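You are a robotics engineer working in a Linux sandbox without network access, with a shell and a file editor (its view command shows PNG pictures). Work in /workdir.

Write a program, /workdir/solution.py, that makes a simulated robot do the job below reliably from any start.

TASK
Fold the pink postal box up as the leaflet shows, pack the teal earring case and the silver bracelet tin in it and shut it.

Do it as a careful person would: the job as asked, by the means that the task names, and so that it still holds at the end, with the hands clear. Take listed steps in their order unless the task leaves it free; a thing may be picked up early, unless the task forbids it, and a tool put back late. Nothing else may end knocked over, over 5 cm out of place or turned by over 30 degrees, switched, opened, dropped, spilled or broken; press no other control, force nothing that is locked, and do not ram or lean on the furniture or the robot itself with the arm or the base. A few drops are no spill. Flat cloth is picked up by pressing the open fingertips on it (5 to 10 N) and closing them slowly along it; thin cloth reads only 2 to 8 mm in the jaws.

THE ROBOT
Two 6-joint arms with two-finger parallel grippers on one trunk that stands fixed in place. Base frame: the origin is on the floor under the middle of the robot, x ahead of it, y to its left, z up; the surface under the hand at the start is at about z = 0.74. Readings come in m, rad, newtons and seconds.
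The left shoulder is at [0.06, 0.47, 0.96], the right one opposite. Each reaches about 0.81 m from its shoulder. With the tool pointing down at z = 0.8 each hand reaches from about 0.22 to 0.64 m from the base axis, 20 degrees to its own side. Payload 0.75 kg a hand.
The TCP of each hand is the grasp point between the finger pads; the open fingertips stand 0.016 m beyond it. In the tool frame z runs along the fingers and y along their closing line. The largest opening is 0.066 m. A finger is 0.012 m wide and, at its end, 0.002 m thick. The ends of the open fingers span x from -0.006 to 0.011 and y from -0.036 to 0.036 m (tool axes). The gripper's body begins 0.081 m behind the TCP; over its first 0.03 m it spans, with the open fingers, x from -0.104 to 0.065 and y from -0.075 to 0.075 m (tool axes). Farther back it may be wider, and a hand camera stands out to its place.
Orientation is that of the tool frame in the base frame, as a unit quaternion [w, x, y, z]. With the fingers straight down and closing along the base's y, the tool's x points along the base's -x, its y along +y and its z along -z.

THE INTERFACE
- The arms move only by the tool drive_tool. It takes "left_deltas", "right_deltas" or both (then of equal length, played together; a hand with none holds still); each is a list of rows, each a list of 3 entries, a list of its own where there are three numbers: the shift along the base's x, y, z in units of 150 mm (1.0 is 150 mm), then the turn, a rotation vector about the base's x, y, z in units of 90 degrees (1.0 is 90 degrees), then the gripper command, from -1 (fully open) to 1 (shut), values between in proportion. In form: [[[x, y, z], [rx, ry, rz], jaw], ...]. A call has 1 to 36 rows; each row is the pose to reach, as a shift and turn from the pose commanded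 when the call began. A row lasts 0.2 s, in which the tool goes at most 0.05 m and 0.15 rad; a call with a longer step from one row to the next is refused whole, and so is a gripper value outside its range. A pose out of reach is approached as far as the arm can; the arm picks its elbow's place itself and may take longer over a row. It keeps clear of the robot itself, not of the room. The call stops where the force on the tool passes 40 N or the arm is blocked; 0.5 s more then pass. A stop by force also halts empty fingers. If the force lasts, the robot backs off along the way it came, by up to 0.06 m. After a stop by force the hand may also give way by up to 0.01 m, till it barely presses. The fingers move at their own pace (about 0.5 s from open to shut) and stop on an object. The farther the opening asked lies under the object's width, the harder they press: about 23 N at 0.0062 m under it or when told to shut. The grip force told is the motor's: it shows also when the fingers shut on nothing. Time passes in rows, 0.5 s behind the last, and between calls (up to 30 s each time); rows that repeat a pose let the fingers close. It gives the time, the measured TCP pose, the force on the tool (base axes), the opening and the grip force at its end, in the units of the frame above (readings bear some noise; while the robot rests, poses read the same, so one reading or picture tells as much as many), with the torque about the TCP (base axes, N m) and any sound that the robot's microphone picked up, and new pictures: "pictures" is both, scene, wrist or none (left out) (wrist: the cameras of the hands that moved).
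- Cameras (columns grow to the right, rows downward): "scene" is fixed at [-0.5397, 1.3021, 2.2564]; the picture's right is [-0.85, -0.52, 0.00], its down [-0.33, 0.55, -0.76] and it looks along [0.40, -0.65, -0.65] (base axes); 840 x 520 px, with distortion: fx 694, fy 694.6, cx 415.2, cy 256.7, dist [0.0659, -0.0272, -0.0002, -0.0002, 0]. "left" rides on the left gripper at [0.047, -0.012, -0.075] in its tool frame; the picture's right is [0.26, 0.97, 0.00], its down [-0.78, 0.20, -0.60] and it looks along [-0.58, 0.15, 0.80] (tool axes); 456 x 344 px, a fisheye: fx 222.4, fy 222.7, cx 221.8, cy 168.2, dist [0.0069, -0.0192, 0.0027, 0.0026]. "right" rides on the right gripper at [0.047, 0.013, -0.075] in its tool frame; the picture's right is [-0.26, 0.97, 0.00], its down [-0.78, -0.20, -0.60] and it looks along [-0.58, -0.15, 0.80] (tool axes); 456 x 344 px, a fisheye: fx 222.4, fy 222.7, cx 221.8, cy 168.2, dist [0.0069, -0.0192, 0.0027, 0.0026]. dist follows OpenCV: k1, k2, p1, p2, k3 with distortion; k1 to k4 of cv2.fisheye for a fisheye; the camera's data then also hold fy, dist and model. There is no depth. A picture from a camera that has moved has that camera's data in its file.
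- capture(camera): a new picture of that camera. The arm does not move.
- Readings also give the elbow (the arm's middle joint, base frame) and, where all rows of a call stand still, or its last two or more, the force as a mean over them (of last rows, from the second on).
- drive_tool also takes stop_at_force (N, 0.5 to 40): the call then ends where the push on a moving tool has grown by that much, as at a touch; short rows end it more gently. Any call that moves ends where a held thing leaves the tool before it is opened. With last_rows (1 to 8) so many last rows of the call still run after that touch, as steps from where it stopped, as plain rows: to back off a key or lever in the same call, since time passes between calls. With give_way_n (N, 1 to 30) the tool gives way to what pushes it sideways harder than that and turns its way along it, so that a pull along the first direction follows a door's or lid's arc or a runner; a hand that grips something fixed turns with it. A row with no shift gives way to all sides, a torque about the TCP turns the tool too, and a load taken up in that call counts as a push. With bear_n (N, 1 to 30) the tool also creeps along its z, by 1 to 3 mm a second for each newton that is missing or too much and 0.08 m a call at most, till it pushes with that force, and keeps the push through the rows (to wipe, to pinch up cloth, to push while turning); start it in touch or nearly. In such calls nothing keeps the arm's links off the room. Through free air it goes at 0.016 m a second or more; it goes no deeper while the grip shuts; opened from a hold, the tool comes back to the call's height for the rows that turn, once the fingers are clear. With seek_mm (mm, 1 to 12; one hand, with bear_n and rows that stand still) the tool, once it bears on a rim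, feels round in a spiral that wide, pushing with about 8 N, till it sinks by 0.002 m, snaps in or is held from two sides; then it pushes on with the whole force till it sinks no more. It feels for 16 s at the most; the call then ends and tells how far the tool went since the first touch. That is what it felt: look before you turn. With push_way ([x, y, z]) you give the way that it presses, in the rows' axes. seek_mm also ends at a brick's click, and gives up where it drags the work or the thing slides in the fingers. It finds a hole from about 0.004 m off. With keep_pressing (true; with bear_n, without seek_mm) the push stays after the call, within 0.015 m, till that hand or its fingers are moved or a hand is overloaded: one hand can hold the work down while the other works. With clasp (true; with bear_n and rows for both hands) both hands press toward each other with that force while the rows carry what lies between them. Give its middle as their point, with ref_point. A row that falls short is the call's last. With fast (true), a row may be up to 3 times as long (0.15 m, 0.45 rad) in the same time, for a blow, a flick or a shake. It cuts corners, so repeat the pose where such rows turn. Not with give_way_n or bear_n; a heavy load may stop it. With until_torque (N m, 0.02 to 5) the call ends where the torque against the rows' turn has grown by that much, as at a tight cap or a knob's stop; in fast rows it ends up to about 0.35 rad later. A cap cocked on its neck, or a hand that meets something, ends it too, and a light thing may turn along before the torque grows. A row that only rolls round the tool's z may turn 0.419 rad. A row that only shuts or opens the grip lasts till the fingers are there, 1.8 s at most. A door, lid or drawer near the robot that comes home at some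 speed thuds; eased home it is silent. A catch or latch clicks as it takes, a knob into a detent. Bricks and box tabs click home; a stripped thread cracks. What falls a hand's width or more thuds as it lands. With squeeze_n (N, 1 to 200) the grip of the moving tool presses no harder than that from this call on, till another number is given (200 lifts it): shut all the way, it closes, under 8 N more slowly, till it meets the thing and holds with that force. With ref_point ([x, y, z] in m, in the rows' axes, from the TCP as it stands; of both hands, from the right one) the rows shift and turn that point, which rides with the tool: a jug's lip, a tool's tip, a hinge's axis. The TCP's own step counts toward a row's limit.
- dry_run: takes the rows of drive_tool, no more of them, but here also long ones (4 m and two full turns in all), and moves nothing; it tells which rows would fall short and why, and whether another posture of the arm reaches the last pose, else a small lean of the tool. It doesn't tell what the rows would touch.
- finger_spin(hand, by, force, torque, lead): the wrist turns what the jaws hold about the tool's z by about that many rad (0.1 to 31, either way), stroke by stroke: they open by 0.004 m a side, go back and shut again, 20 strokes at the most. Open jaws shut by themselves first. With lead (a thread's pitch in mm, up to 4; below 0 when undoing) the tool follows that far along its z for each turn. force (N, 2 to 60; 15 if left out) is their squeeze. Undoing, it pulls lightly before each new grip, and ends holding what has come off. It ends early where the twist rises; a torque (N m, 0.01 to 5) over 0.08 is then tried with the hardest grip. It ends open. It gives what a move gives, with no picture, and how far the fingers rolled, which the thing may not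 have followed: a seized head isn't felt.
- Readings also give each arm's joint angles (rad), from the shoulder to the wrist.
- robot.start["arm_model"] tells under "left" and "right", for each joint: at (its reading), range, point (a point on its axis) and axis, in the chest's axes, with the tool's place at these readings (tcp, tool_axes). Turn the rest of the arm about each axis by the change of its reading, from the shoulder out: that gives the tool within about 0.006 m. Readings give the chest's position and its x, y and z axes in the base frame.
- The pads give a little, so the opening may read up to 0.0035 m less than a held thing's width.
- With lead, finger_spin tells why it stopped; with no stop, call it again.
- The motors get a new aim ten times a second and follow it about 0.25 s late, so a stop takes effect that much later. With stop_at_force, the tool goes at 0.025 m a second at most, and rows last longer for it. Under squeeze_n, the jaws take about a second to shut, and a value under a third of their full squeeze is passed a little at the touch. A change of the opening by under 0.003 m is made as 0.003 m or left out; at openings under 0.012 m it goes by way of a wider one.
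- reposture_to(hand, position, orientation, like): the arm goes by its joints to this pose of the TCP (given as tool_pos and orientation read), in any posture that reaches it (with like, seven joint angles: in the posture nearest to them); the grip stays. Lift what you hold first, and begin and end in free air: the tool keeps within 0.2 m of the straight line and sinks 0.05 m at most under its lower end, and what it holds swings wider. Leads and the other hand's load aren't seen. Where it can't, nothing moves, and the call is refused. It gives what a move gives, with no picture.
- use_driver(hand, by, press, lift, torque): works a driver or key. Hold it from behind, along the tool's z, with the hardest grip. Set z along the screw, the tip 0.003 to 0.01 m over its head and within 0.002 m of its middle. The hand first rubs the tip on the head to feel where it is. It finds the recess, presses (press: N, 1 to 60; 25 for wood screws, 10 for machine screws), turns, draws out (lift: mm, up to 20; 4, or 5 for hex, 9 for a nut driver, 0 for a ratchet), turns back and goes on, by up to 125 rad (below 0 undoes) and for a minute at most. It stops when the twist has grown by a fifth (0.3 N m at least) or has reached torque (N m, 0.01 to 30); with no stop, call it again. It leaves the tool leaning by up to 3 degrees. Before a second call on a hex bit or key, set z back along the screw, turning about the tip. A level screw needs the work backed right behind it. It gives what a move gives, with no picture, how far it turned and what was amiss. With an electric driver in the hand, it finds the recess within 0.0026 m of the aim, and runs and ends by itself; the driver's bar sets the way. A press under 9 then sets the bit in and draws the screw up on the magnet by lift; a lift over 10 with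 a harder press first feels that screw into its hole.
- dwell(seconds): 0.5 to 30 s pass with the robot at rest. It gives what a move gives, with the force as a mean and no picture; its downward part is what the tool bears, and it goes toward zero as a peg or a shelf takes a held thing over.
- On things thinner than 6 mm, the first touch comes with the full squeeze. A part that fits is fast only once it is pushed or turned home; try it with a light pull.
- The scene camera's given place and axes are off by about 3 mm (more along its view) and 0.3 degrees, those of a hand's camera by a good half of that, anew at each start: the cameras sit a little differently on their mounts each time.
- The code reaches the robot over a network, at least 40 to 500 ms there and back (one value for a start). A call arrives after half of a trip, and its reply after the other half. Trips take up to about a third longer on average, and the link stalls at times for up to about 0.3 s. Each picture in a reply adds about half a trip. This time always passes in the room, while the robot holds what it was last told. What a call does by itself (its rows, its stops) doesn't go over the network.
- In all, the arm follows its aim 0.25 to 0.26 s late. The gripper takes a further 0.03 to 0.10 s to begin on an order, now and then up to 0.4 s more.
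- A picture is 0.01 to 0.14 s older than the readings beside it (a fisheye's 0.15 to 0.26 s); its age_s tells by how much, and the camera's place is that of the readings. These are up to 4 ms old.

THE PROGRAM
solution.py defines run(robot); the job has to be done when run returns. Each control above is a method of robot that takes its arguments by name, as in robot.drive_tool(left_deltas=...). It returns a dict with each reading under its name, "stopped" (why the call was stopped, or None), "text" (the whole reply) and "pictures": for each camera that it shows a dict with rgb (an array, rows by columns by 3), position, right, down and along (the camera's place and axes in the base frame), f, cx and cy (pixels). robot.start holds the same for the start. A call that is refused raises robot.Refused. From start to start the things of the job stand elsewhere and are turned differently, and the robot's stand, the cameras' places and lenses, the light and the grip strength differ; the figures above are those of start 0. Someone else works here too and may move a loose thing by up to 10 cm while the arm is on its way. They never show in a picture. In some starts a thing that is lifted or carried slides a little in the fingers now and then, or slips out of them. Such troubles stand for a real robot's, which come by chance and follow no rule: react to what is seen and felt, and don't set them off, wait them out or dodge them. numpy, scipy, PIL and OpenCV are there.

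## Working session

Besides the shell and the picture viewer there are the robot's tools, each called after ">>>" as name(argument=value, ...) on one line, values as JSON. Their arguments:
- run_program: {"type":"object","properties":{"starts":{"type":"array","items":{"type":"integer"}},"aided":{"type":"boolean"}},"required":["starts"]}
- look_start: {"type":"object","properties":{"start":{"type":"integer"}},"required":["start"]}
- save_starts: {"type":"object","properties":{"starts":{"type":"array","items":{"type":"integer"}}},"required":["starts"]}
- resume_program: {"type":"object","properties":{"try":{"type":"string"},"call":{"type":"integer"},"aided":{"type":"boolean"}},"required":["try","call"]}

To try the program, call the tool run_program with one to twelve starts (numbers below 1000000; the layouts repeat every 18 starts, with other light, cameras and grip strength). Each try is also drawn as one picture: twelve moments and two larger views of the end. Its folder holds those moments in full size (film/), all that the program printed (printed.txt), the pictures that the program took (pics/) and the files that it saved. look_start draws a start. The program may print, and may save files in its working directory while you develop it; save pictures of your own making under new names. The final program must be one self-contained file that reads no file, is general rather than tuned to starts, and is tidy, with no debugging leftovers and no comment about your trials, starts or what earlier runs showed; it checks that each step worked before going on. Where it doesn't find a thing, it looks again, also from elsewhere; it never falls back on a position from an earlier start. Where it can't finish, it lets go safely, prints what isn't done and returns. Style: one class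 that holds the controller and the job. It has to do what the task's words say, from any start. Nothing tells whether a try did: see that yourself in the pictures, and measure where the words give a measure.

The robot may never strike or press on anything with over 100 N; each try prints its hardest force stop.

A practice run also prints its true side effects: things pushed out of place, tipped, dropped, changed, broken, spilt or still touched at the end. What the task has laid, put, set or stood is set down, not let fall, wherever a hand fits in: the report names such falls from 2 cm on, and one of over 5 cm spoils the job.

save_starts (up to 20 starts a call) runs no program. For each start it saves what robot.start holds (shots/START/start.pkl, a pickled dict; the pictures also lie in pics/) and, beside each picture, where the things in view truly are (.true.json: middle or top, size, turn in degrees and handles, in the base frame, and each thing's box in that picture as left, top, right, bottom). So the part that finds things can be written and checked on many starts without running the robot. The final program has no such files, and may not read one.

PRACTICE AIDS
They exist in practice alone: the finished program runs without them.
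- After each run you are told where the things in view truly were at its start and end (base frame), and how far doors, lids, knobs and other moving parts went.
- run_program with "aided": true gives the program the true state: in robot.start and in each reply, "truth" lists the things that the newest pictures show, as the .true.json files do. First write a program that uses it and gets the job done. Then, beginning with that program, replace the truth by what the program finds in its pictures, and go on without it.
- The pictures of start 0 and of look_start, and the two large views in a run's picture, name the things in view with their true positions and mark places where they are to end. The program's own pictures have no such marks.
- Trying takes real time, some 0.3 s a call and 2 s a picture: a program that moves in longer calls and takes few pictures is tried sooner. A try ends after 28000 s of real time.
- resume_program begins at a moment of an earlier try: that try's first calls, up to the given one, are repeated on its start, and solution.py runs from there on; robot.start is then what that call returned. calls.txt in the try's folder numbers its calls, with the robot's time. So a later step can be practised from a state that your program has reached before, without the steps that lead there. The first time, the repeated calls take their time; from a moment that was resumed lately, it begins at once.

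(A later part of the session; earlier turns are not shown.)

```bash
cd /workdir; cat src/c_plan.py; cat src/e_look.py
```

```text
    # ---------------------------------------------------------------- planning

    def balls(self, h, T, width):
        """Middles and radii of the balls that stand for hand and forearm at an array of poses."""
        hand, q = hand_balls(T, width), self.ik(h, T)
        yaw, a = SIDE[h] * q[..., 0], q[..., 1] + BEND
        elbow = self.shoulder[h] + UPPER * np.stack([np.cos(yaw) * np.sin(a), np.sin(yaw) * np.sin(a), np.cos(a)], -1)
        wrist = hand[..., -1:, :]
        forearm = wrist + np.array([[.18], [.36], [.55]]) * (elbow[..., None, :] - wrist)
        return np.concatenate([hand, forearm], -2), np.r_[BALLS[:, 3], .04, .04, .04]

    def room_clearance(self, P, r):
        """Least distance of the balls from the robot's platform and the things that stand about."""
        d = box_distance(P, np.array([-1, -.62, .785]), np.array([.18, .62, .835])) - .012
        for T, low, high in self.blocks.values():
            d = np.minimum(d, box_distance(apply(inv(T), P), low, high))
        return (d - r).min(-1)

    def off_desk(self, P):
        """How far points lie outside the part of the desk that things were seen to stand on."""
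        return np.maximum(0, (P[..., :2] @ self.desk[:, :2].T + self.desk[:, 2]).max(-1))

    def posture_cost(self, q):
        """Zero for easy postures; grows toward full stretch, a straight wrist and the joints' ends."""
        room = (np.minimum(q - self.limits[:, 0], self.limits[:, 1] - q) * [1, 2.5, 1, 1, 1, 1]).min(-1)
        return (np.maximum(0, .95 - q[..., 2]) / .3) ** 4 + (np.maximum(0, .7 - q[..., 4]) / .2) ** 4 \
            + (np.maximum(0, .35 - room) / .15) ** 4

    def task(self, paths, costs, widths, states, touching):
        """Of N paths of K poses (box frame), those that keep clear of the card in its K states.
        Balls nearer to the tip than 'touching' may meet it."""
        far, picks = BALLS[:, 2] < TIP - touching, np.arange(len(paths))
        P, card = hand_balls(paths, widths)[..., far, :], np.ones(len(paths))
        for k, state in enumerate(states):
            card = np.minimum(card, card_clearance(P[picks, k % len(widths)], BALLS[far, 3], {**self.angles, **state}))
            total = costs[picks] + (np.maximum(0, .006 - card) / .005) ** 2
            picks, card, total = (a[total < total.min() + 6] for a in (picks, card, total))
        return Task(paths[picks], total, widths, picks)

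    def holds(self, spots, states=({},), height=CARD):
        """Ways to press the shut fingers down on the card at spots (x, y in mm, cost)."""
        grid = np.array(list(product(range(len(spots)), (10, 22, 34, 44, 54), range(0, 360, 20), range(0, 360, 45))))
        spot = np.array(spots, float)[grid[:, 0]]
        R = turn(EZ, grid[:, 2]) @ turn(-EY, grid[:, 1]) @ DOWN @ turn(EZ, grid[:, 3])
        T = by_tip(np.c_[spot[:, :2] * MM, np.full(len(spot), height)], R)
        return self.task(T[:, None], spot[:, 2] + (grid[:, 1] / 55) ** 2, np.zeros(1), states, .012)

    def stretch(self, h, box, task):
        q = self.ik(h, box @ task.paths)
        return task.costs + self.posture_cost(q).max(1) + 100 * (np.abs(np.diff(q, axis=1)) > 2).any((1, 2))

    def ranked(self, h, box, task):
        """The task's paths that suit hand h, best first, and their costs."""
        cost = self.stretch(h, box, task)
        i = np.argsort(cost)[:900]
        room = self.room_clearance(*self.balls(h, box @ task.paths[i], task.widths)).min(1)
        cost = cost[i] + (np.maximum(0, .02 - room) / .01) ** 2
        return i[np.argsort(cost)], np.sort(cost)

    def crowding(self, h, T, widths, g, U, width):
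        """Cost of hand h's N paths against hand g's M poses."""
        (A, ra), (B, rb) = self.balls(h, T, widths), self.balls(g, U, width)
        return (np.maximum(0, .035 - apart(A.reshape(len(A), -1, 3), np.tile(ra, A.shape[1]), B, rb)) / .01) ** 2

    def choose(self, box, task, *partners):
        """The best hand and path for a task, with the other hand's paths for its parts in it."""
        plans = []
        for h in task.hands:
            (top, cost), g, others = (a[:40] for a in self.ranked(h, box, task)), OTHER[h], []
            for partner in partners if cost[0] < 20 else ():
                fair, other = (np.r_[a[:40], a[40:700:6]] for a in self.ranked(g, box, partner))
                total = other + (0 if partner.coupling is None else partner.coupling[top][:, fair]) \
                    + self.crowding(h, box @ task.paths[top], task.widths, g, box @ partner.paths[fair, -1], partner.widths[-1])
                cost, others = cost + total.min(1), others + [fair[total.argmin(1)]]
            i = cost.argmin()
            plans.append(Plan(cost[i], h, top[i], [picks[i] for picks in others]))
        return min(plans)

    def places(self, partners):
        """Where the box can be slid to, as steps (x, y, yaw), and what it costs to do the task there."""
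        turns = np.radians(np.arange(-72, 73, 12)) if self.handles() else [0.]
        steps = np.array(list(product(np.arange(-.18, .19, .02), np.arange(-.3, .31, .03), turns)))
        rim = np.concatenate([apply(f, o) for f, o in zip(panel_frames(self.angles).values(), FINE_OUTLINES)])[::2]
        borne = np.array([[0, 0, 0], [0, .06, 0]] + [apply(t.paths[0, 0], EZ * TIP) for t in partners[:1]])
        cost = 1.5 + np.hypot(*steps[:, :2].T) / .2 + np.abs(steps[:, 2]) / 1.2
        cost += (self.off_desk(apply(slid(self.box, steps), borne)) / np.where(borne[:, 2] < .01, .012, 1)).max(1) ** 2
        steps, cost = steps[cost < 6], cost[cost < 6]
        least = min(.015, self.room_clearance(apply(self.box, rim), 0) - .002)
        for share in (1, .7, .4, .15):
            clear = self.room_clearance(apply(slid(self.box, steps * share), rim), 0) > (.015 if share == 1 else least)
            steps, cost = steps[clear], cost[clear]
        return steps, cost

    def better_place(self, limit, task, partners):
        """A step of the box after which the task costs less than the limit, the step counted."""
        steps, way = self.places(partners)
        boxes, best = slid(self.box, steps), None
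        few = [Task(t.paths[i], t.costs[i], t.widths, i) for t in (task, *partners)
               for i in [np.arange(len(t.costs))[::len(t.costs) // (250 // len(t.widths)) + 1]]]
        guess = np.array([min(sum(self.stretch(g, box, t).min() for g, t in zip((h, OTHER[h], OTHER[h]), few))
                              for h in task.hands) for box in boxes])
        excess = np.zeros(len(steps))
        for _ in range(min(20, len(steps))):
            i = np.argmin(guess + way + excess)
            if guess[i] + way[i] + excess[i] > limit + .5:
                break
            cost = self.choose(boxes[i], task, *partners).cost
            if cost + way[i] < limit and self.choose(self.box, self.carrying(steps[i])).cost < 6:
                limit, best = cost + way[i], steps[i]
            excess = np.maximum(excess, min(cost - guess[i], 6) * np.exp(-(((steps - steps[i]) / [.05, .07, .3]) ** 2).sum(1)))
            excess[i] = np.inf
        return best

    def arrange(self, task, *partners):
        """Plan a task; first slide the box to where the hands get at it well."""
        plan = self.choose(self.box, task, *partners)
        for _ in range(4):
            step = self.better_place(min(plan.cost, 14), task, partners) if plan.cost > max(3, 1 + 2 * len(partners)) else None
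            if step is None:
                break
            self.slide(step)
            plan = self.choose(self.box, task, *partners)
        self.note('plan', plan)
        if plan.cost > 12:
            raise Stuck('no way for the hands to get at the box')
        return plan

    def route(self, h, goal, width=None):
        """Steps through free air to a posture, round the box and the other arm."""
        here, widest, g = self.aim[h], max(self.width[h], width or 0), OTHER[h]
        B, rb = self.balls(g, self.true_pose(g, self.aim[g])[None], self.width[g])

        def drawn(q, up, back):
            A = self.fk(h, q)
            return self.ik(h, pose(A[:3, 3] + EZ * up + back * unit((self.shoulder[h] - A[:3, 3]) * [1, 1, 0]), A[:3, :3]))

        best = (np.inf,)
        for extra, via in enumerate([[]] + [[drawn(here, *d), drawn(goal, *d)] for d in ((.05, .03), (.1, .12), (.16, .05))]
                                    + [[drawn(here, .1, .03), PARK, drawn(goal, .1, .03)]]):
            steps = self.swing(h, via + [goal], width)
            qs = np.array([step[0] for step in steps])
            P, r = self.balls(h, np.array([self.true_pose(h, q) for q in qs]), widest)
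            d = np.array([self.room_clearance(P, r), card_clearance(apply(inv(self.box), P), r, self.angles) - .03 * bool(self.load),
                          apart(P, r, B, rb)[:, 0] - .01])
            lack = np.minimum(np.minimum(d[:, 0], d[:, -1]), .025) - d.min(1)
            cost = .2 * extra + (max(0, lack.max()) / .008) ** 2 + 10 * (qs[:, 4].min() < .35)
            if cost < best[0]:
                best = cost, steps
            if best[0] < .2 * extra + .2:
                break
        self.note('route', best[0])
        return best[1]

    def travel(self, h, T, width=None, **options):
        self.let_go(h)
        g = OTHER[h]
        if not self.push[g].any() and self.crowding(h, raised(T, np.array([[0], [-.07]]))[None], self.width[h], g, self.tool(g)[None], self.width[g])[0, 0] > .3:
            self.park(g)
        return self.play({h: self.route(h, self.solve(h, T), width)}, **options)

    def park(self, h):
        self.let_go(h)
        if np.abs(self.aim[h] - PARK).max() > .1:
            self.play({h: self.route(h, PARK)})

    def let_go(self, h):
        if self.held[h]:
            self.held[h] = False
            T = self.true_pose(h, self.aim[h])
            self.follow(h, [(raised(T, up), 0., np.zeros(3)) for up in (.002, .012, .08)], rest=0)

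    def hold(self, h, U, force):
        """Press the box on the table with the shut fingers, at a pose in the box frame."""
        self.travel(h, raised(self.box @ U, .08), 0., pictures='wrist')
        self.look(h)
        T = self.box @ U
        self.move(h, raised(T, .008))
        self.settle(h, 2 * MM)
        self.follow(h, [(T, 0., np.zeros(3))] * 2 + [(T, 0., -force * EZ)], .03, 3)
        self.held[h] = True

    # ---------------------------------------------------------------- seeing

    def camera(self, h, q, c=None):
        c = self.calib[h] if c is None else c
        return self.true_pose(h, q, c) @ self.mount[h] @ nudge(c[14:])

    def view(self, h):
        """What hand h's camera shows now, with the robot masked out."""
        pic = (self.now.get('pictures') or {}).get(h) or self.call('capture', camera=h)['pictures'][h]
        q, g = self.ik(h, camera_pose(pic) @ inv(self.mount[h])), OTHER[h]
        view = View(pic, self.camera(h, q), h, q)
        fingers = [apply(self.true_pose(h, q), (FINGER + EY * self.now[h + '_grip_width'] / 2) * [1, k, 1]) for k in (1, -1)]
        view.hide_robot(fingers, *self.balls(g, self.tool(g), self.now[g + '_grip_width']))
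        return view

    @staticmethod
    def match_box(views, angles, middle, span, yaws, cell):
        pieces = [apply(f, o) for f, o in zip(panel_frames(angles).values(), FINE_OUTLINES)]
        return match(views, [(lambda view: view.card, TABLE, pieces)], middle, span, yaws, cell, .03,
                     views[0].T[:3, 3] - [*middle, TABLE])

    def match_near(self, view, angles, span, turns):
        return self.match_box([view], angles, self.box[:2, 3], span, heading(self.box) + np.radians(np.linspace(-turns, turns, 17)), .004)[0]

    @staticmethod
    def match_leaflet(views):
        """The leaflet is known by its rows of pink drawings and its foot, whose middle is its place."""
        rows = ((.045, (-.1, .1), .07), (.135, (-.15, -.05, .05, .15), .055), (.215, (-.15, -.05, .05, .15), .055))
        layers = [(lambda view: view.card, TABLE + v * np.cos(LEAFLET_LEAN),
                   [oblong(u, v * np.sin(LEAFLET_LEAN), size, .035) for u in us]) for v, us, size in rows]
        layers.append((lambda view: -2 * view.wood, TABLE, [oblong(0, .03, LEAFLET[0], .06)]))
        return match(views, layers, (.55, 0), (.4, .65), np.radians(np.arange(-180, 0, 3)), .007, .025)

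    @staticmethod
    def match_pad(views):
        layers = [(quality, TABLE + PAD[2], [oblong(0, 0, *PAD[:2])])
                  for quality in (lambda view: np.where(view.dark, 1, -view.wood), lambda view: view.teal)]
        return match(views, layers, (.55, 0), (.33, .65), np.radians(np.arange(0, 180, 4)), .005, .025)

    def survey(self):
        """Find the blank, the leaflet and the pad, and learn the arms' errors from views of the blank."""
        self.sync({h: self.ik(h, raised(T, max(0, 1.08 - T[2, 3]))) for h in HANDS for T in [self.reading(h)]})
        views = []
        for gazes in (((.3, .22, 20, 28), (.28, .19, 0, 0), (.3, .42, -25, 20), (.3, .42, 0, 0)),
                      ((.36, .45, 40, 10), (.4, .3, -50, 0), (.22, .25, -10, -8), (.3, .42, -10, 35))):
            for x, y, yaw, tilt in gazes:
                aims = {h: pose((x, -SIDE[h] * y, 1.1), turn(EZ, -SIDE[h] * yaw) @ turn(-EY, tilt) @ DOWN) for h in HANDS}
                self.play({h: self.swing(h, [self.ik(h, T)], OPEN) for h, T in aims.items()}, pictures='wrist')
                views += [self.view(h) for h in HANDS]
            self.box, contrast = self.match_box(views, self.angles, (.45, 0), (.3, .55), np.radians(np.arange(0, 360, 5)), .008)
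            if contrast > .5 and self.match_pad(views)[1] > .25 and self.match_leaflet(views)[1] > .25:
                break
        if contrast < .3:
            raise Stuck('the blank is not to be seen')
        self.calibrate([sighting for view in views for sighting in self.sight(view, .006)])
        self.mark_out(views, .035)
        for view in views[-2:]:
            self.lens[view.hand], view.cover = view, view.hidden
        self.study()
        self.mark_out(views, .008)

    def mark_out(self, views, margin):
        """Note what the hands and the box must keep off, and what is known to be desk."""
        for view in views:
            view.T = self.camera(view.hand, view.q)
        (self.pad, _), (leaflet, contrast) = self.match_pad(views), self.match_leaflet(views)
        self.note('marks', self.pad, _, leaflet, contrast)
        self.blocks['pad'] = self.pad, -np.r_[PAD[:2], 0] / 2 - margin / 2, np.r_[PAD[:2], .054] / 2 + margin / 2
        corners = [apply(self.box, oblong(0, 0, .19, .14)), apply(self.box, np.outer((-.13, .17), EY)), apply(self.pad, oblong(0, 0, *PAD[:2]))]
        if contrast > .2:
            half = LEAFLET[0] / 2
            self.blocks['leaflet'] = leaflet @ pose(R=rot(-EX * LEAFLET_LEAN)), \
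                np.array([-half, 0, 0]) - margin, np.array([half, .17, LEAFLET[1]]) + margin
            corners.append(apply(leaflet, oblong(0, .05, 2 * half, .1)))
        self.desk = ConvexHull(np.concatenate(corners)[:, :2]).equations

    def viewpoints(self, target, distances):
        """Hand poses (box frame) whose camera has the target in the clear part of its picture."""
        tilt, azimuth, roll, distance = np.array(list(product((5, 20, 35, 50), range(0, 360, 30), range(0, 360, 30), distances))).T
        R = turn(EZ, azimuth) @ turn(EY, tilt) @ DOWN @ turn(EZ, roll)
        T = pose(target - R @ unit([-.35, 0, 1]) * distance[:, None], R)
        return self.task(np.stack([T, raised(T, -.03)], 1), np.zeros(len(T)), np.full(2, OPEN), [{}, {}], 0)

    def study(self):
        """Calibrate on close views of the flat blank from postures that differ much; it must lie still meanwhile."""
        for _ in range(3):
            sightings, spots = [], self.viewpoints(np.array([0, .03, 0]), (.13, .16, .2))
            for h in HANDS:
                self.park(OTHER[h])
                i, cost = self.ranked(h, self.box, spots)
                poses = self.box @ spots.paths[i[cost < cost[0] + 1], 0]
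                q, chosen = self.ik(h, poses) * [2, 2, 2, 1, 1, .5], [0]
                for _ in range(6):
                    chosen.append(np.linalg.norm(q[:, None] - q[chosen], axis=2).min(1).argmax())
                for k in sorted(chosen, key=lambda k: q[k, 5]):
                    self.travel(h, poses[k], OPEN, pictures='wrist')
                    sightings += self.sight(self.view(h), .004)
            if sightings:
                view, seen, _ = max(sightings[:4], key=lambda sighting: np.linalg.det(sighting[2]))
                self.travel(view.hand, self.true_pose(view.hand, view.q), OPEN, pictures='wrist')
                again = self.sight(self.view(view.hand), .004)
                shift = [gap(v.T @ inv(s), view.T @ inv(seen))[:2] for v, s, _ in again]
                self.note('still', shift, [s[0].hand[0] for s in sightings])
                if again and np.linalg.norm(shift) < .005:
                    return self.calibrate(sightings)
            for h in HANDS:
                self.park(h)
            self.box = self.match_box([self.view(h) for h in HANDS], self.angles, self.box[:2, 3], .15,
                                      heading(self.box) + np.radians(np.arange(-45, 46, 3)), .006)[0]
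        raise Stuck('the blank cannot be measured')

    def sight(self, view, off):
        """Where the flat blank shows a view's camera to have stood (box frame), and the weight of that."""
        doubt = np.r_[[1e-5] * (len(NAMES) + 2), [off] * 3, [6 * off] * 3]
        fit = max((fit_box([view], box, self.angles, doubt) for box in (self.box, self.match_near(view, self.angles, .05, 9))),
                  key=lambda fit: fit.score)
        self.note('sight', view, fit)
        if fit.share < .6 or fit.count < 40:
            return []
        seen = inv(fit.box) @ fit.cameras[0]
        floor = np.array([.0007] * 3 + [.002] * 3) * max(1, seen[2, 3] / .25) ** 2
        spread = np.linalg.inv(fit.info[-6:, -6:] - .99 * np.diag(doubt[-6:] ** -2)) + np.diag(floor ** 2)
        return [(view, seen, np.linalg.inv(np.linalg.cholesky(spread)))]

    def calibrate(self, sightings):
        """Fit the errors of both arms, and the blank's place, to the sightings of this and of earlier places."""
        self.sightings.append((self.box, sightings))
        scale = np.r_[CALIB_DOUBT, CALIB_DOUBT, [.05, .05, .2] * len(self.sightings)]

        def unpack(x):
            steps = (x * scale)[40:].reshape(-1, 3)
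            return dict(zip(HANDS, (x * scale)[:40].reshape(2, 20))), [slid(box, s) for (box, _), s in zip(self.sightings, steps)]

        def errors(x):
            calib, boxes = unpack(x)
            return np.concatenate([x] + [weight @ gap(self.camera(view.hand, view.q, calib[view.hand]), box @ seen)
                                         for box, (_, group) in zip(boxes, self.sightings) for view, seen, weight in group])

        fit = least_squares(errors, np.zeros(len(scale)), loss='soft_l1', f_scale=2, max_nfev=12)
        self.calib, boxes = unpack(fit.x)
        self.box = boxes[-1]
        self.note('calib', fit.fun[len(scale):])

    def doubt(self, slack, loose, views=0):
        """How far the box's place, its angles and the cameras may be off."""
        angles = [12 if name in loose else 2 if self.angles[name] and name not in self.locked else .01 for name in LINKS]
        return np.r_[slack, slack, 6 * slack, np.radians(angles), ([.0015] * 3 + [.007] * 3) * views]

    @staticmethod
    def try_angles(views, best, name, low, high, doubt):
        for guess in np.linspace(low, high, int((high - low) / 20) + 2):
            if abs(guess - best.angles[name]) > 12:
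                best = max(best, fit_box(views, best.box, {**best.angles, name: guess}, doubt), key=lambda fit: fit.score)
        return best

    def estimate(self, views, box, angles, slack, wary=False):
        """The box's pose and angles that fit the views best. Loose creases are tried over their whole range;
        so are, if wary, those that move a panel whose edges do not show where they should."""
        doubt = self.doubt(slack, self.loose, len(views))
        best = fit_box(views, box, angles, doubt)
        for name, (low, high) in self.loose.items():
            best = self.try_angles(views, best, name, low, high, doubt)
        for name in LINKS if wary and best.share > .5 else ():
            moved = [panel for panel in best.misfits if name in lineage(panel)]
            if moved and name not in self.locked:
                fit = self.try_angles(views, best, name, -30 * ('ear' in name), 100, self.doubt(slack, [name, *moved, *self.loose], len(views)))
                self.note('wary', name, round(fit.score - best.score), round(fit.angles[name]))
                best = fit if fit.score > best.score + 12 else best
        rolled = best.angles['top'] + best.angles['inner']       # two creases too close to be told apart
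        best.angles.update(top=rolled / 2, inner=rolled / 2)
        return best

    def look(self, h, slack=.004):
        """Take the box's pose as hand h sees it; that cancels what is left of the arm's error."""
        view = self.view(h)
        fit = self.estimate([view], self.box, self.angles, slack)
        self.note('look', [view], fit)
        if fit.share < .45 and fit.count > 10 * fit.share:
            raise Stuck('the box is not where it was')
        self.box = view.T @ inv(fit.cameras[0]) @ fit.box
        self.angles.update({name: fit.angles[name] for name in self.loose})

    def overlook(self, distances, hands):
        """Views of the hands from where the box's place and its loose creases show best."""
        frames, known = box_frames(self.box, self.angles), np.diag(self.doubt(.002, self.loose) ** -2.)
        middles = {name: apply(f, o.mean(0)) for name, f, o in zip(NAMES, frames, FINE_OUTLINES)}
        spots = self.viewpoints(apply(inv(self.box), np.mean([middles[name] for name in ['floor', *self.loose]], 0)), distances)
        for h in hands:
            self.let_go(h)
        order = sorted(hands, key=lambda h: self.tool(h)[2, 3])
        for h in order:
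            i, cost = (a[:500:8] for a in self.ranked(h, self.box, spots))
            poses, infos = self.box @ spots.paths[i, 0], []
            if h == order[-1]:
                cost = cost + 4 * self.crowding(h, poses[:, None], OPEN, OTHER[h], self.tool(OTHER[h])[None], OPEN)[:, 0]
            for T in poses:
                *_, ends, J, _ = self.lens[h].slopes(frames, T @ self.mount[h])
                infos.append(known + (J.T * np.where(ends, .1, .03)) @ J)
            k = np.argmax(np.linalg.slogdet(infos)[1] - 3 * cost - .4 * np.abs(self.ik(h, poses) - self.aim[h]).max(1))
            self.travel(h, poses[k], OPEN)
            known = infos[k]
        return [self.view(h) for h in hands]

    def inspect(self, slack=.008, hands=HANDS):
        """Measure the box's place and angles afresh; look again from farther off where it does not show as thought."""
        for distances in ((.16, .21), (.26, .31), (.2, .36)):
            views = self.overlook(distances, hands)
            fit = self.estimate(views, self.box, self.angles, slack, True)
            if fit.share < .7:
                fit = max([fit] + [self.estimate(views, self.match_near(view, angles, .13, 40), angles, .01, True)
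                                   for view in views for angles in (self.angles, self.former)], key=lambda fit: fit.score)
            self.note('inspect', views, fit)
            if fit.share > .4:
                self.box, self.angles = fit.box, {name: a if abs(a) > 2.5 else 0. for name, a in fit.angles.items()}
            if fit.share > .6:
                self.loose = {}
                return
        raise Stuck('the box cannot be made out')
```

```bash
cd /workdir; cat src/d_fold.py
```

```text
    # ---------------------------------------------------------------- folding

    def run_stroke(self, h, ways, speed=.06, rest=2):
        """Follow ways of (pose, opening, push) that are given in the box frame."""
        return self.follow(h, [(self.box @ T, width, self.box[:3, :3] @ push) for T, width, push in ways], speed, rest)

    def run_strokes(self, ways):
        """Both hands go to a way each, in step."""
        self.play({h: [(self.solve(h, self.box @ T), width, self.box[:3, :3] @ push)] * 2 for h, (T, width, push) in ways.items()})

    def stroke_task(self, stroke, ways, states, touching):
        return self.task(np.stack([way[0] for way in ways], 1), stroke.costs, np.array([way[1] for way in ways]), states, touching)

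    def begin(self, stroke, marks, states, touching, spots, force=22, askew=0., later=()):
        """Plan a stroke, hold the box down with one hand, and bring the other over the first mark.
        The plan leaves room for the holding hand's later tasks."""
        task, holds = self.stroke_task(stroke, [mark() for mark in marks], states, touching), self.holds(spots, states)
        along = apply(inv(stroke.frame) @ holds.paths[:, 0], EZ * TIP)[:, 0, 1] / MM
        coupling = askew * (np.float32(along - stroke.grid[task.picks, :1]) / 35) ** 2
        plan = self.arrange(task, holds._replace(coupling=coupling), *later)
        h, stroke.pick = plan.hand, task.picks[plan.path]
        self.note('stroke', stroke.grid[stroke.pick], holds.paths[plan.others[0], 0])
        self.hold(OTHER[h], holds.paths[plan.others[0], 0], force)
        T, width, _ = marks[0]()
        self.travel(h, self.box @ raised(T, .07), width, pictures='wrist')
        self.look(h)
        return h

    def peak(self, name, angle, goal, first):
        """How far to bend a crease over: a second time by as much more as it sprang back too far."""
        return self.peaks[name] + np.clip((goal - angle) / .65, 0, 18) if name in self.peaks else first

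    def bent(self, *names):
        return sum(self.angles[name] for name in names)

    def handles(self):
        """The walls that the box can be taken by."""
        return ['front'] if self.locked else [name for name in ('side+', 'side-') if self.angles[name] > 70]

    def carrying(self, step):
        """Ways to slide the box by a step: by a wall that stands or, while it is flat, under a fingertip."""
        strokes = {wall: Stroke(CREASES[wall], (-30, 0, 30), (0, 10, -10)) for wall in self.handles()}
        ways = [stroke.at(-3.4 if wall == 'front' else 35 / np.tan(np.radians(self.angles[wall])), 42, finger=0, depth=16)[0]
                for wall, stroke in strokes.items()]
        grips = self.task(np.concatenate(ways)[:, None], np.concatenate([stroke.costs for stroke in strokes.values()]),
                          np.array([.04]), [{}], .06) if ways else self.holds([(0, 30, 0)])
        moves = inv(slid(self.box)) @ slid(self.box, np.outer(np.linspace(0, 1, 5), step))
        return grips._replace(paths=moves @ grips.paths, widths=np.resize(grips.widths, 5))

    def slide(self, step):
        task = self.carrying(step)
        plan = self.choose(self.box, task)
        h, path = plan.hand, task.paths[plan.path]
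        self.note('slide', plan, step)
        self.park(OTHER[h])
        if self.handles():
            self.travel(h, self.box @ raised(path[0], .06), .04, pictures='wrist')
            self.look(h)
            self.move(h, self.box @ path[0])
            self.settle(h, 2 * MM)
            self.move(h, self.box @ path[0], .1, 0., rest=4)
            path = raised(self.box @ path, .002)
            self.follow(h, [(T, 0., np.zeros(3)) for T in path], .07)
            self.box = slid(self.box, step)
            self.follow(h, [(T, .04, np.zeros(3)) for T in (path[-1], path[-1], raised(path[-1], .07))], .1)
        else:
            self.hold(h, path[0], 10)
            self.follow(h, [(T, 0., -10 * EZ) for T in self.box @ path], .05)
            self.box = slid(self.box, step)
        self.inspect(.012)

    def tip(self, h, stroke):
        """Where the working fingertip is, in mm out from the stroke's crease and up."""
        T = inv(self.box @ stroke.frame) @ self.tool(h)
        return (T[:3, 3] - by_tip(np.zeros(3), T[:3, :3], stroke.y)[:3, 3])[::2] / MM

    def lift_edge(self, h, stroke, edge, peak, room, force):
        """Set a fingertip down beside the edge of flat card, push on that edge and take it up by friction."""
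        stroke.offset = np.zeros(2)
        self.run_stroke(h, [stroke.at(edge + room, 8)])
        self.settle(h)
        self.run_stroke(h, [stroke.at(edge + room, -1.5), stroke.at(edge + room, -1.5, push=(0, -4))], .02, 3)
        stroke.offset[1] = np.clip(self.tip(h, stroke)[1] + 1.5, -2.5, 2.5)
        self.run_stroke(h, [stroke.at(edge, -1.5, push=(-force, -2))], .01, 3)
        stroke.offset[0] = np.clip(self.tip(h, stroke)[0] + 1 - edge, -4, 4)
        self.note('edge', stroke.offset.round(1), force)
        self.run_stroke(h, [stroke.arc(a, edge, force + a / 30, min(a / 6, 2.2), 1.5) for a in np.linspace(0, peak, 16)], .04, 0)
        self.show('lift', h, stroke.y)
        self.run_stroke(h, [stroke.arc(peak, edge + 20), stroke.arc(20, edge + 24)])

    def prise(self, h, stroke, names, length, peak):
        """Lift flat card till it stays up far enough for a finger to get under it."""
        for room, force, more in ((5, 9, 0), (8, 12, 3), (5, 7, 6), (7, 10, 10)):
            if self.bent(*names) < 12:
                self.loose.update({name: (0, 60 / len(names)) for name in names})
                self.angles.update({name: peak / 3 / len(names) for name in names})
                self.lift_edge(h, stroke, length, peak + more, room, force)
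                self.look(h)
        if self.bent(*names) < 12:
            raise Stuck('the card does not come up')

    def fold_flap(self, name, stations, spots, goal, first):
        """Fold a flap over so far that it springs back to the goal."""
        length, start = OUTLINES[name][:, 0].max() / MM, self.angles[name]
        stroke, peak = Stroke(CREASES[name], stations, (10, 17, 3)), self.peak(name, start, goal, first)
        angles = np.maximum([0, 45, 90, (90 + peak) / 2, peak], start - 22)
        h = self.begin(stroke, [lambda a=a: stroke.arc(a, length - 12 * (a > angles[0])) for a in angles],
                       [{name: max(a, start)} for a in angles], .08, spots, 26, len(stations) > 1)
        self.prise(h, stroke, [name], length, 75)
        low = max(self.angles[name] - 22, 3)
        self.loose.update({name: (0, 110)}, **{ear: (-45, 0) for ear in LINKS if PANELS[ear][0] == name and 'ear' in ear})
        self.run_stroke(h, [stroke.arc(low, length + 12)])
        self.run_stroke(h, [stroke.arc(low, length - 4), stroke.arc(low + 9, length - 13), stroke.arc(low + 27, length - 16)], .04, 0)
        over, lead = [stroke.arc(a, length - 12) for a in np.linspace(max(50, low + 30), peak, 8)], 0
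        self.run_stroke(h, over, .08, 6)
        for _ in range(4):
            out, up = self.tip(h, stroke) - stroke.offset
            reached = np.degrees(np.arctan2(up, out)) % 360 + 1.5
            self.note('reached', round(reached), round(lead))
            self.show('over', h, stroke.y)
            if reached > peak - 1.5 or lead == 14:
                break
            lead = min(lead + .7 * (peak - reached), 14)
            self.run_stroke(h, [stroke.arc(peak + lead, length - 12)], .08, 6)
        if reached < peak - 3:
            self.call('dwell', seconds=20)      # a crease also sets with time
        self.peaks[name], self.angles[name] = reached, goal
        self.run_stroke(h, [stroke.arc(peak + lead, length - 12)] * 8 + over[::-1] + [stroke.arc(50, length + 20), stroke.arc(70, length + 60)], .12, 0)

    def fold_ear(self, name, goal, first):
        """Grip an ear from above and turn it about its crease till it lies on its side wall."""
        wall = PANELS[name][0]
        stroke = Stroke(panel_frames({**self.angles, name: 0})[name], (0,), (0,), (-24, -16, -8, 0, 8, 16))
        up = np.sign(stroke.frame[2, 1])

        def grip(angle, width=0., height=0., side=self.angles[wall]):
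            _, _, lean, flip = stroke.grid[stroke.pick].T
            R = turn(EZ, up * lean) @ turn(EX, 90 * up) @ turn(EZ, 90 + 90 * flip)
            T = pose(np.array([40, up * (8 + height), 0]) * MM - R @ np.array([4.5 * MM, 0, TIP]), R)
            return panel_frames({wall: side, name: angle})[name] @ T, width * MM, np.zeros(3)

        start = self.angles[name]
        peak = self.peak(name, start, goal, first)
        marks = np.linspace(start, peak, 6)
        h = self.begin(stroke, [lambda a=a: grip(a, 36 * (a == start)) for a in marks], [{name: a} for a in marks], .06,
                       [(x, y, 0) for x in (-50, -25, 0, 25, 50) for y in (-30, 0, 30)], 16)
        self.loose[name] = (start, 110)
        self.run_stroke(h, [grip(start, 36, 30), grip(start, 36)], .1)
        self.settle(h, 2 * MM)
        self.run_stroke(h, [grip(start)], .1, 4)
        self.show('grip', h)
        over = [grip(a, side=min(self.angles[wall], 88)) for a in np.linspace(start, peak, 12)]
        self.run_stroke(h, over[:7], .1, 0)
        for _ in range(2):
            self.run_stroke(h, over[7:], .1, 10)
            self.show('over', h)
            self.run_stroke(h, over[:6:-1], .1, 0)
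        self.peaks[name], self.angles[name] = peak, goal
        self.run_stroke(h, [grip(goal + 4, side=93)], .1)
        self.run_stroke(h, [grip(goal + 4, 20, up, 91) for up in (0, 60)], .1, 0)

    def lift_inner(self):
        """Lift the inner wall's edge off the table; it bends at the two creases of the wall's top."""
        stroke = Stroke(CREASES['top'] @ pose(3.5 * MM * EX), (-8, 0, 8), (10, 17, 3))
        h = self.begin(stroke, [lambda a=a: stroke.arc(a, 59.6) for a in (0, 60)], [{}, {'top': 60}], .08, FLOOR_BACK, 26, 1)
        self.prise(h, stroke, ['top', 'inner'], 59.6, 60)

    def presses(self):
        """Ways to press on the front wall's top; the soft arm is commanded well below it."""
        task = self.holds(WALL_TOP, [ROLLED], .062)
        return task._replace(paths=np.concatenate([raised(task.paths, -.05), task.paths], 1), widths=np.zeros(2))

    def roll_front(self):
        """Push the front wall upright, roll the inner wall over the ears and pinch it to the slots."""
        stroke = Stroke(CREASES['front'], (-30, -15, 0, 15, 30), (0,))

        def behind(angle, radius, ramp, width):
            """Way with the inner fingertip on a circle round the front wall's crease."""
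            return stroke.at(radius * np.cos(np.radians(angle)), radius * np.sin(np.radians(angle)), ramp, width, finger=-1)

        if self.bent('front', 'top', 'inner') < 85:
            bent = self.bent('top', 'inner')
            low, reach = max(self.angles['front'] + bent / 2 - 9, 1), 120 * np.cos(np.radians(bent + 15) / 2) - 13
            lead = [partial(behind, *p) for p in ((low, reach + 30, 40, 0), (low, reach + 11, 40, 0), (low + 8, reach + 4, 40, 0))]
            lead += [partial(behind, a, reach, 44, np.clip(a - 30, 0, 54)) for a in np.linspace(low + 20, 100, 7)]
            lead += [partial(stroke.at, -29, 90, 42, 54, finger=-1)]
            states, marks = [{}, {'front': 50}, {'front': 90}], lead[:1] + lead[5::4]
        else:
            lead = [partial(stroke.at, *p) for p in ((115, 30, 45, 56), (52, 29, 45, 58), (42, 31, 45, 52), (33, 36, 45, 46), (18, 45, 42, 48))]
            states, marks = [{}, {'front': 55}, {'front': 60}], lead[:1] + lead[1::2]
        roll = [partial(stroke.at, *p) for p in ((2, 47, 35, 54), (2, 48, 35, 39), (2, 52, 38, 26), (2, 43, 36, 25, (0, -6)),
                                                 (2, 35, 35, 25, (0, -8)), (2, 24, 18, 28), (2, 8, 0, 28))]
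        states += [{'front': 90, 'top': top, 'inner': inner} for top, inner in ((25, 45), (45, 45), (90, 45), (90, 70))]
        presses = self.presses()
        h = self.begin(stroke, marks + roll[::2], states, .085, FLOOR_BACK, later=[presses])
        self.loose.update(front=(0, 90), inner=(10, 90), top=(10, 90))
        self.run_stroke(h, [lead[0]()])
        self.settle(h, 2 * MM)
        for way in lead[1:] + roll:
            self.run_stroke(h, [way()], .05, 1)
            self.show('roll', h, stroke.y)
        self.lock_tabs(h, stroke, presses)

    def pinch_front(self):
        """Take up an inner wall that stays rolled in but is not locked."""
        stroke, presses = Stroke(CREASES['front'], (-30, -15, 0, 15, 30), (0,)), self.presses()
        marks = [partial(stroke.at, 14, up, 0, 40) for up in (45, 10)]
        h = self.begin(stroke, marks, [{}, {}], .085, FLOOR_BACK, later=[presses])
        self.run_stroke(h, [mark() for mark in marks])
        self.lock_tabs(h, stroke, presses)

    def lock_tabs(self, h, stroke, presses):
        """Hand h pinches the inner wall to the front wall; the other presses on their top till both tabs click."""
        g = OTHER[h]
        self.loose = {}
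        self.angles.update(ROLLED)
        for width in (7, 0, 0):
            if self.now[h + '_grip_width'] > .0105:
                self.run_stroke(h, [stroke.at(2, 8, 0, 24), stroke.at(-3.4, 15, 0, width, (0, 3))], .03, 4)
                self.show('pinch', h)
        self.run_stroke(h, [stroke.at(-3.4, 14, 0, self.width[h] / MM)], .03, 3)
        if self.now[h + '_grip_width'] < .012:
            here = Task((inv(self.box) @ self.tool(h))[None, None], np.zeros(1), np.full(1, .01), None, [h])
            plan = self.choose(self.box, here, presses)
            U = presses.paths[plan.others[0], -1]
            self.note('stroke', [plan.cost], U)
            self.let_go(g)
            self.push[h] = -EZ / 2
            self.travel(g, raised(self.box @ U, .06), 0., pictures='wrist')
            self.look(g)
            for shift in (0, 2, -2):
                T = self.box @ pose(shift * MM * EY) @ U
                self.move(g, raised(T, .008))
                self.settle(g)
                if self.bear_down(g, T, (6, 11)):
                    self.run_stroke(h, [stroke.at(-3.4, 14, 0, 15)], .1, 4)
                    self.bear_down(g, T, (15, 15, 20, 25))
                self.follow(g, [(raised(T, up), 0., np.zeros(3)) for up in (.002, .012)], .05)
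                if self.clicks > 1:
                    break
            self.move(g, raised(T, .08))
        if self.clicks > 1:
            self.locked = ROLLED
        else:
            self.loose.update(front=(40, 90), inner=(10, 90), top=(10, 90))
        self.run_stroke(h, [stroke.at(*p) for p in ((4, 16, 0, 28), (4, 32, 2, 52), (6, 46, 19, 60), (30, 50, 40, 66), (70, 60, 40, 66), (90, 110, 30, 66))], .07, 0)

    def bear_down(self, h, T, forces):
        """Press harder and harder till the tabs are home; False if the finger slips off."""
        for force in forces:
            if self.clicks < 2 and np.linalg.norm(self.now[h + '_contact_force']) < 30 and self.tool(h)[2, 3] > T[2, 3] - .007:
                self.move(h, T, .02, push=-force * EZ)
                self.show('pinch', h)
        return self.tool(h)[2, 3] > T[2, 3] - .007

    def raise_back(self):
        """Grip the lid's flap and pull the back wall upright by it."""
        stroke = Stroke(CREASES['back'], (-20, 0, 20), (0,), (-25, -12, 0, 12, 25))
        flap = self.angles['flap']

        def grip(back, width=0., up=0.):
            a, bent = np.radians(back), flap + 15 - back / 2
            return stroke.at(171.3 * np.cos(a), 171.3 * np.sin(a), 90 - back - bent, width, finger=0, depth=-16 - up)

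        marks = (0, 30, 55, 78)
        h = self.begin(stroke, [lambda a=a: grip(a, 50 * (a == 0)) for a in marks], [{'back': a} for a in marks], .08,
                       [(x, y, 0) for x in (-30, 0, 30) for y in (-10, 10)], 16)
        self.loose.update(back=(0, 50), lid=(0, 20), flap=(30, 70))
        self.run_stroke(h, [grip(0, 50, 45), grip(0, 50)], .1)
        self.settle(h, 2 * MM)
        self.run_stroke(h, [grip(0)], .1, 4)
        self.run_stroke(h, [grip(a) for a in np.linspace(0, 80, 12)], .08, 8)
        self.show('up', h)
        self.run_stroke(h, [grip(a) for a in np.linspace(70, 38, 4)], .08, 0)
        self.run_stroke(h, [grip(38, 30), grip(38, 30, 60)], .1, 0)
        self.angles['back'] = 28.
```

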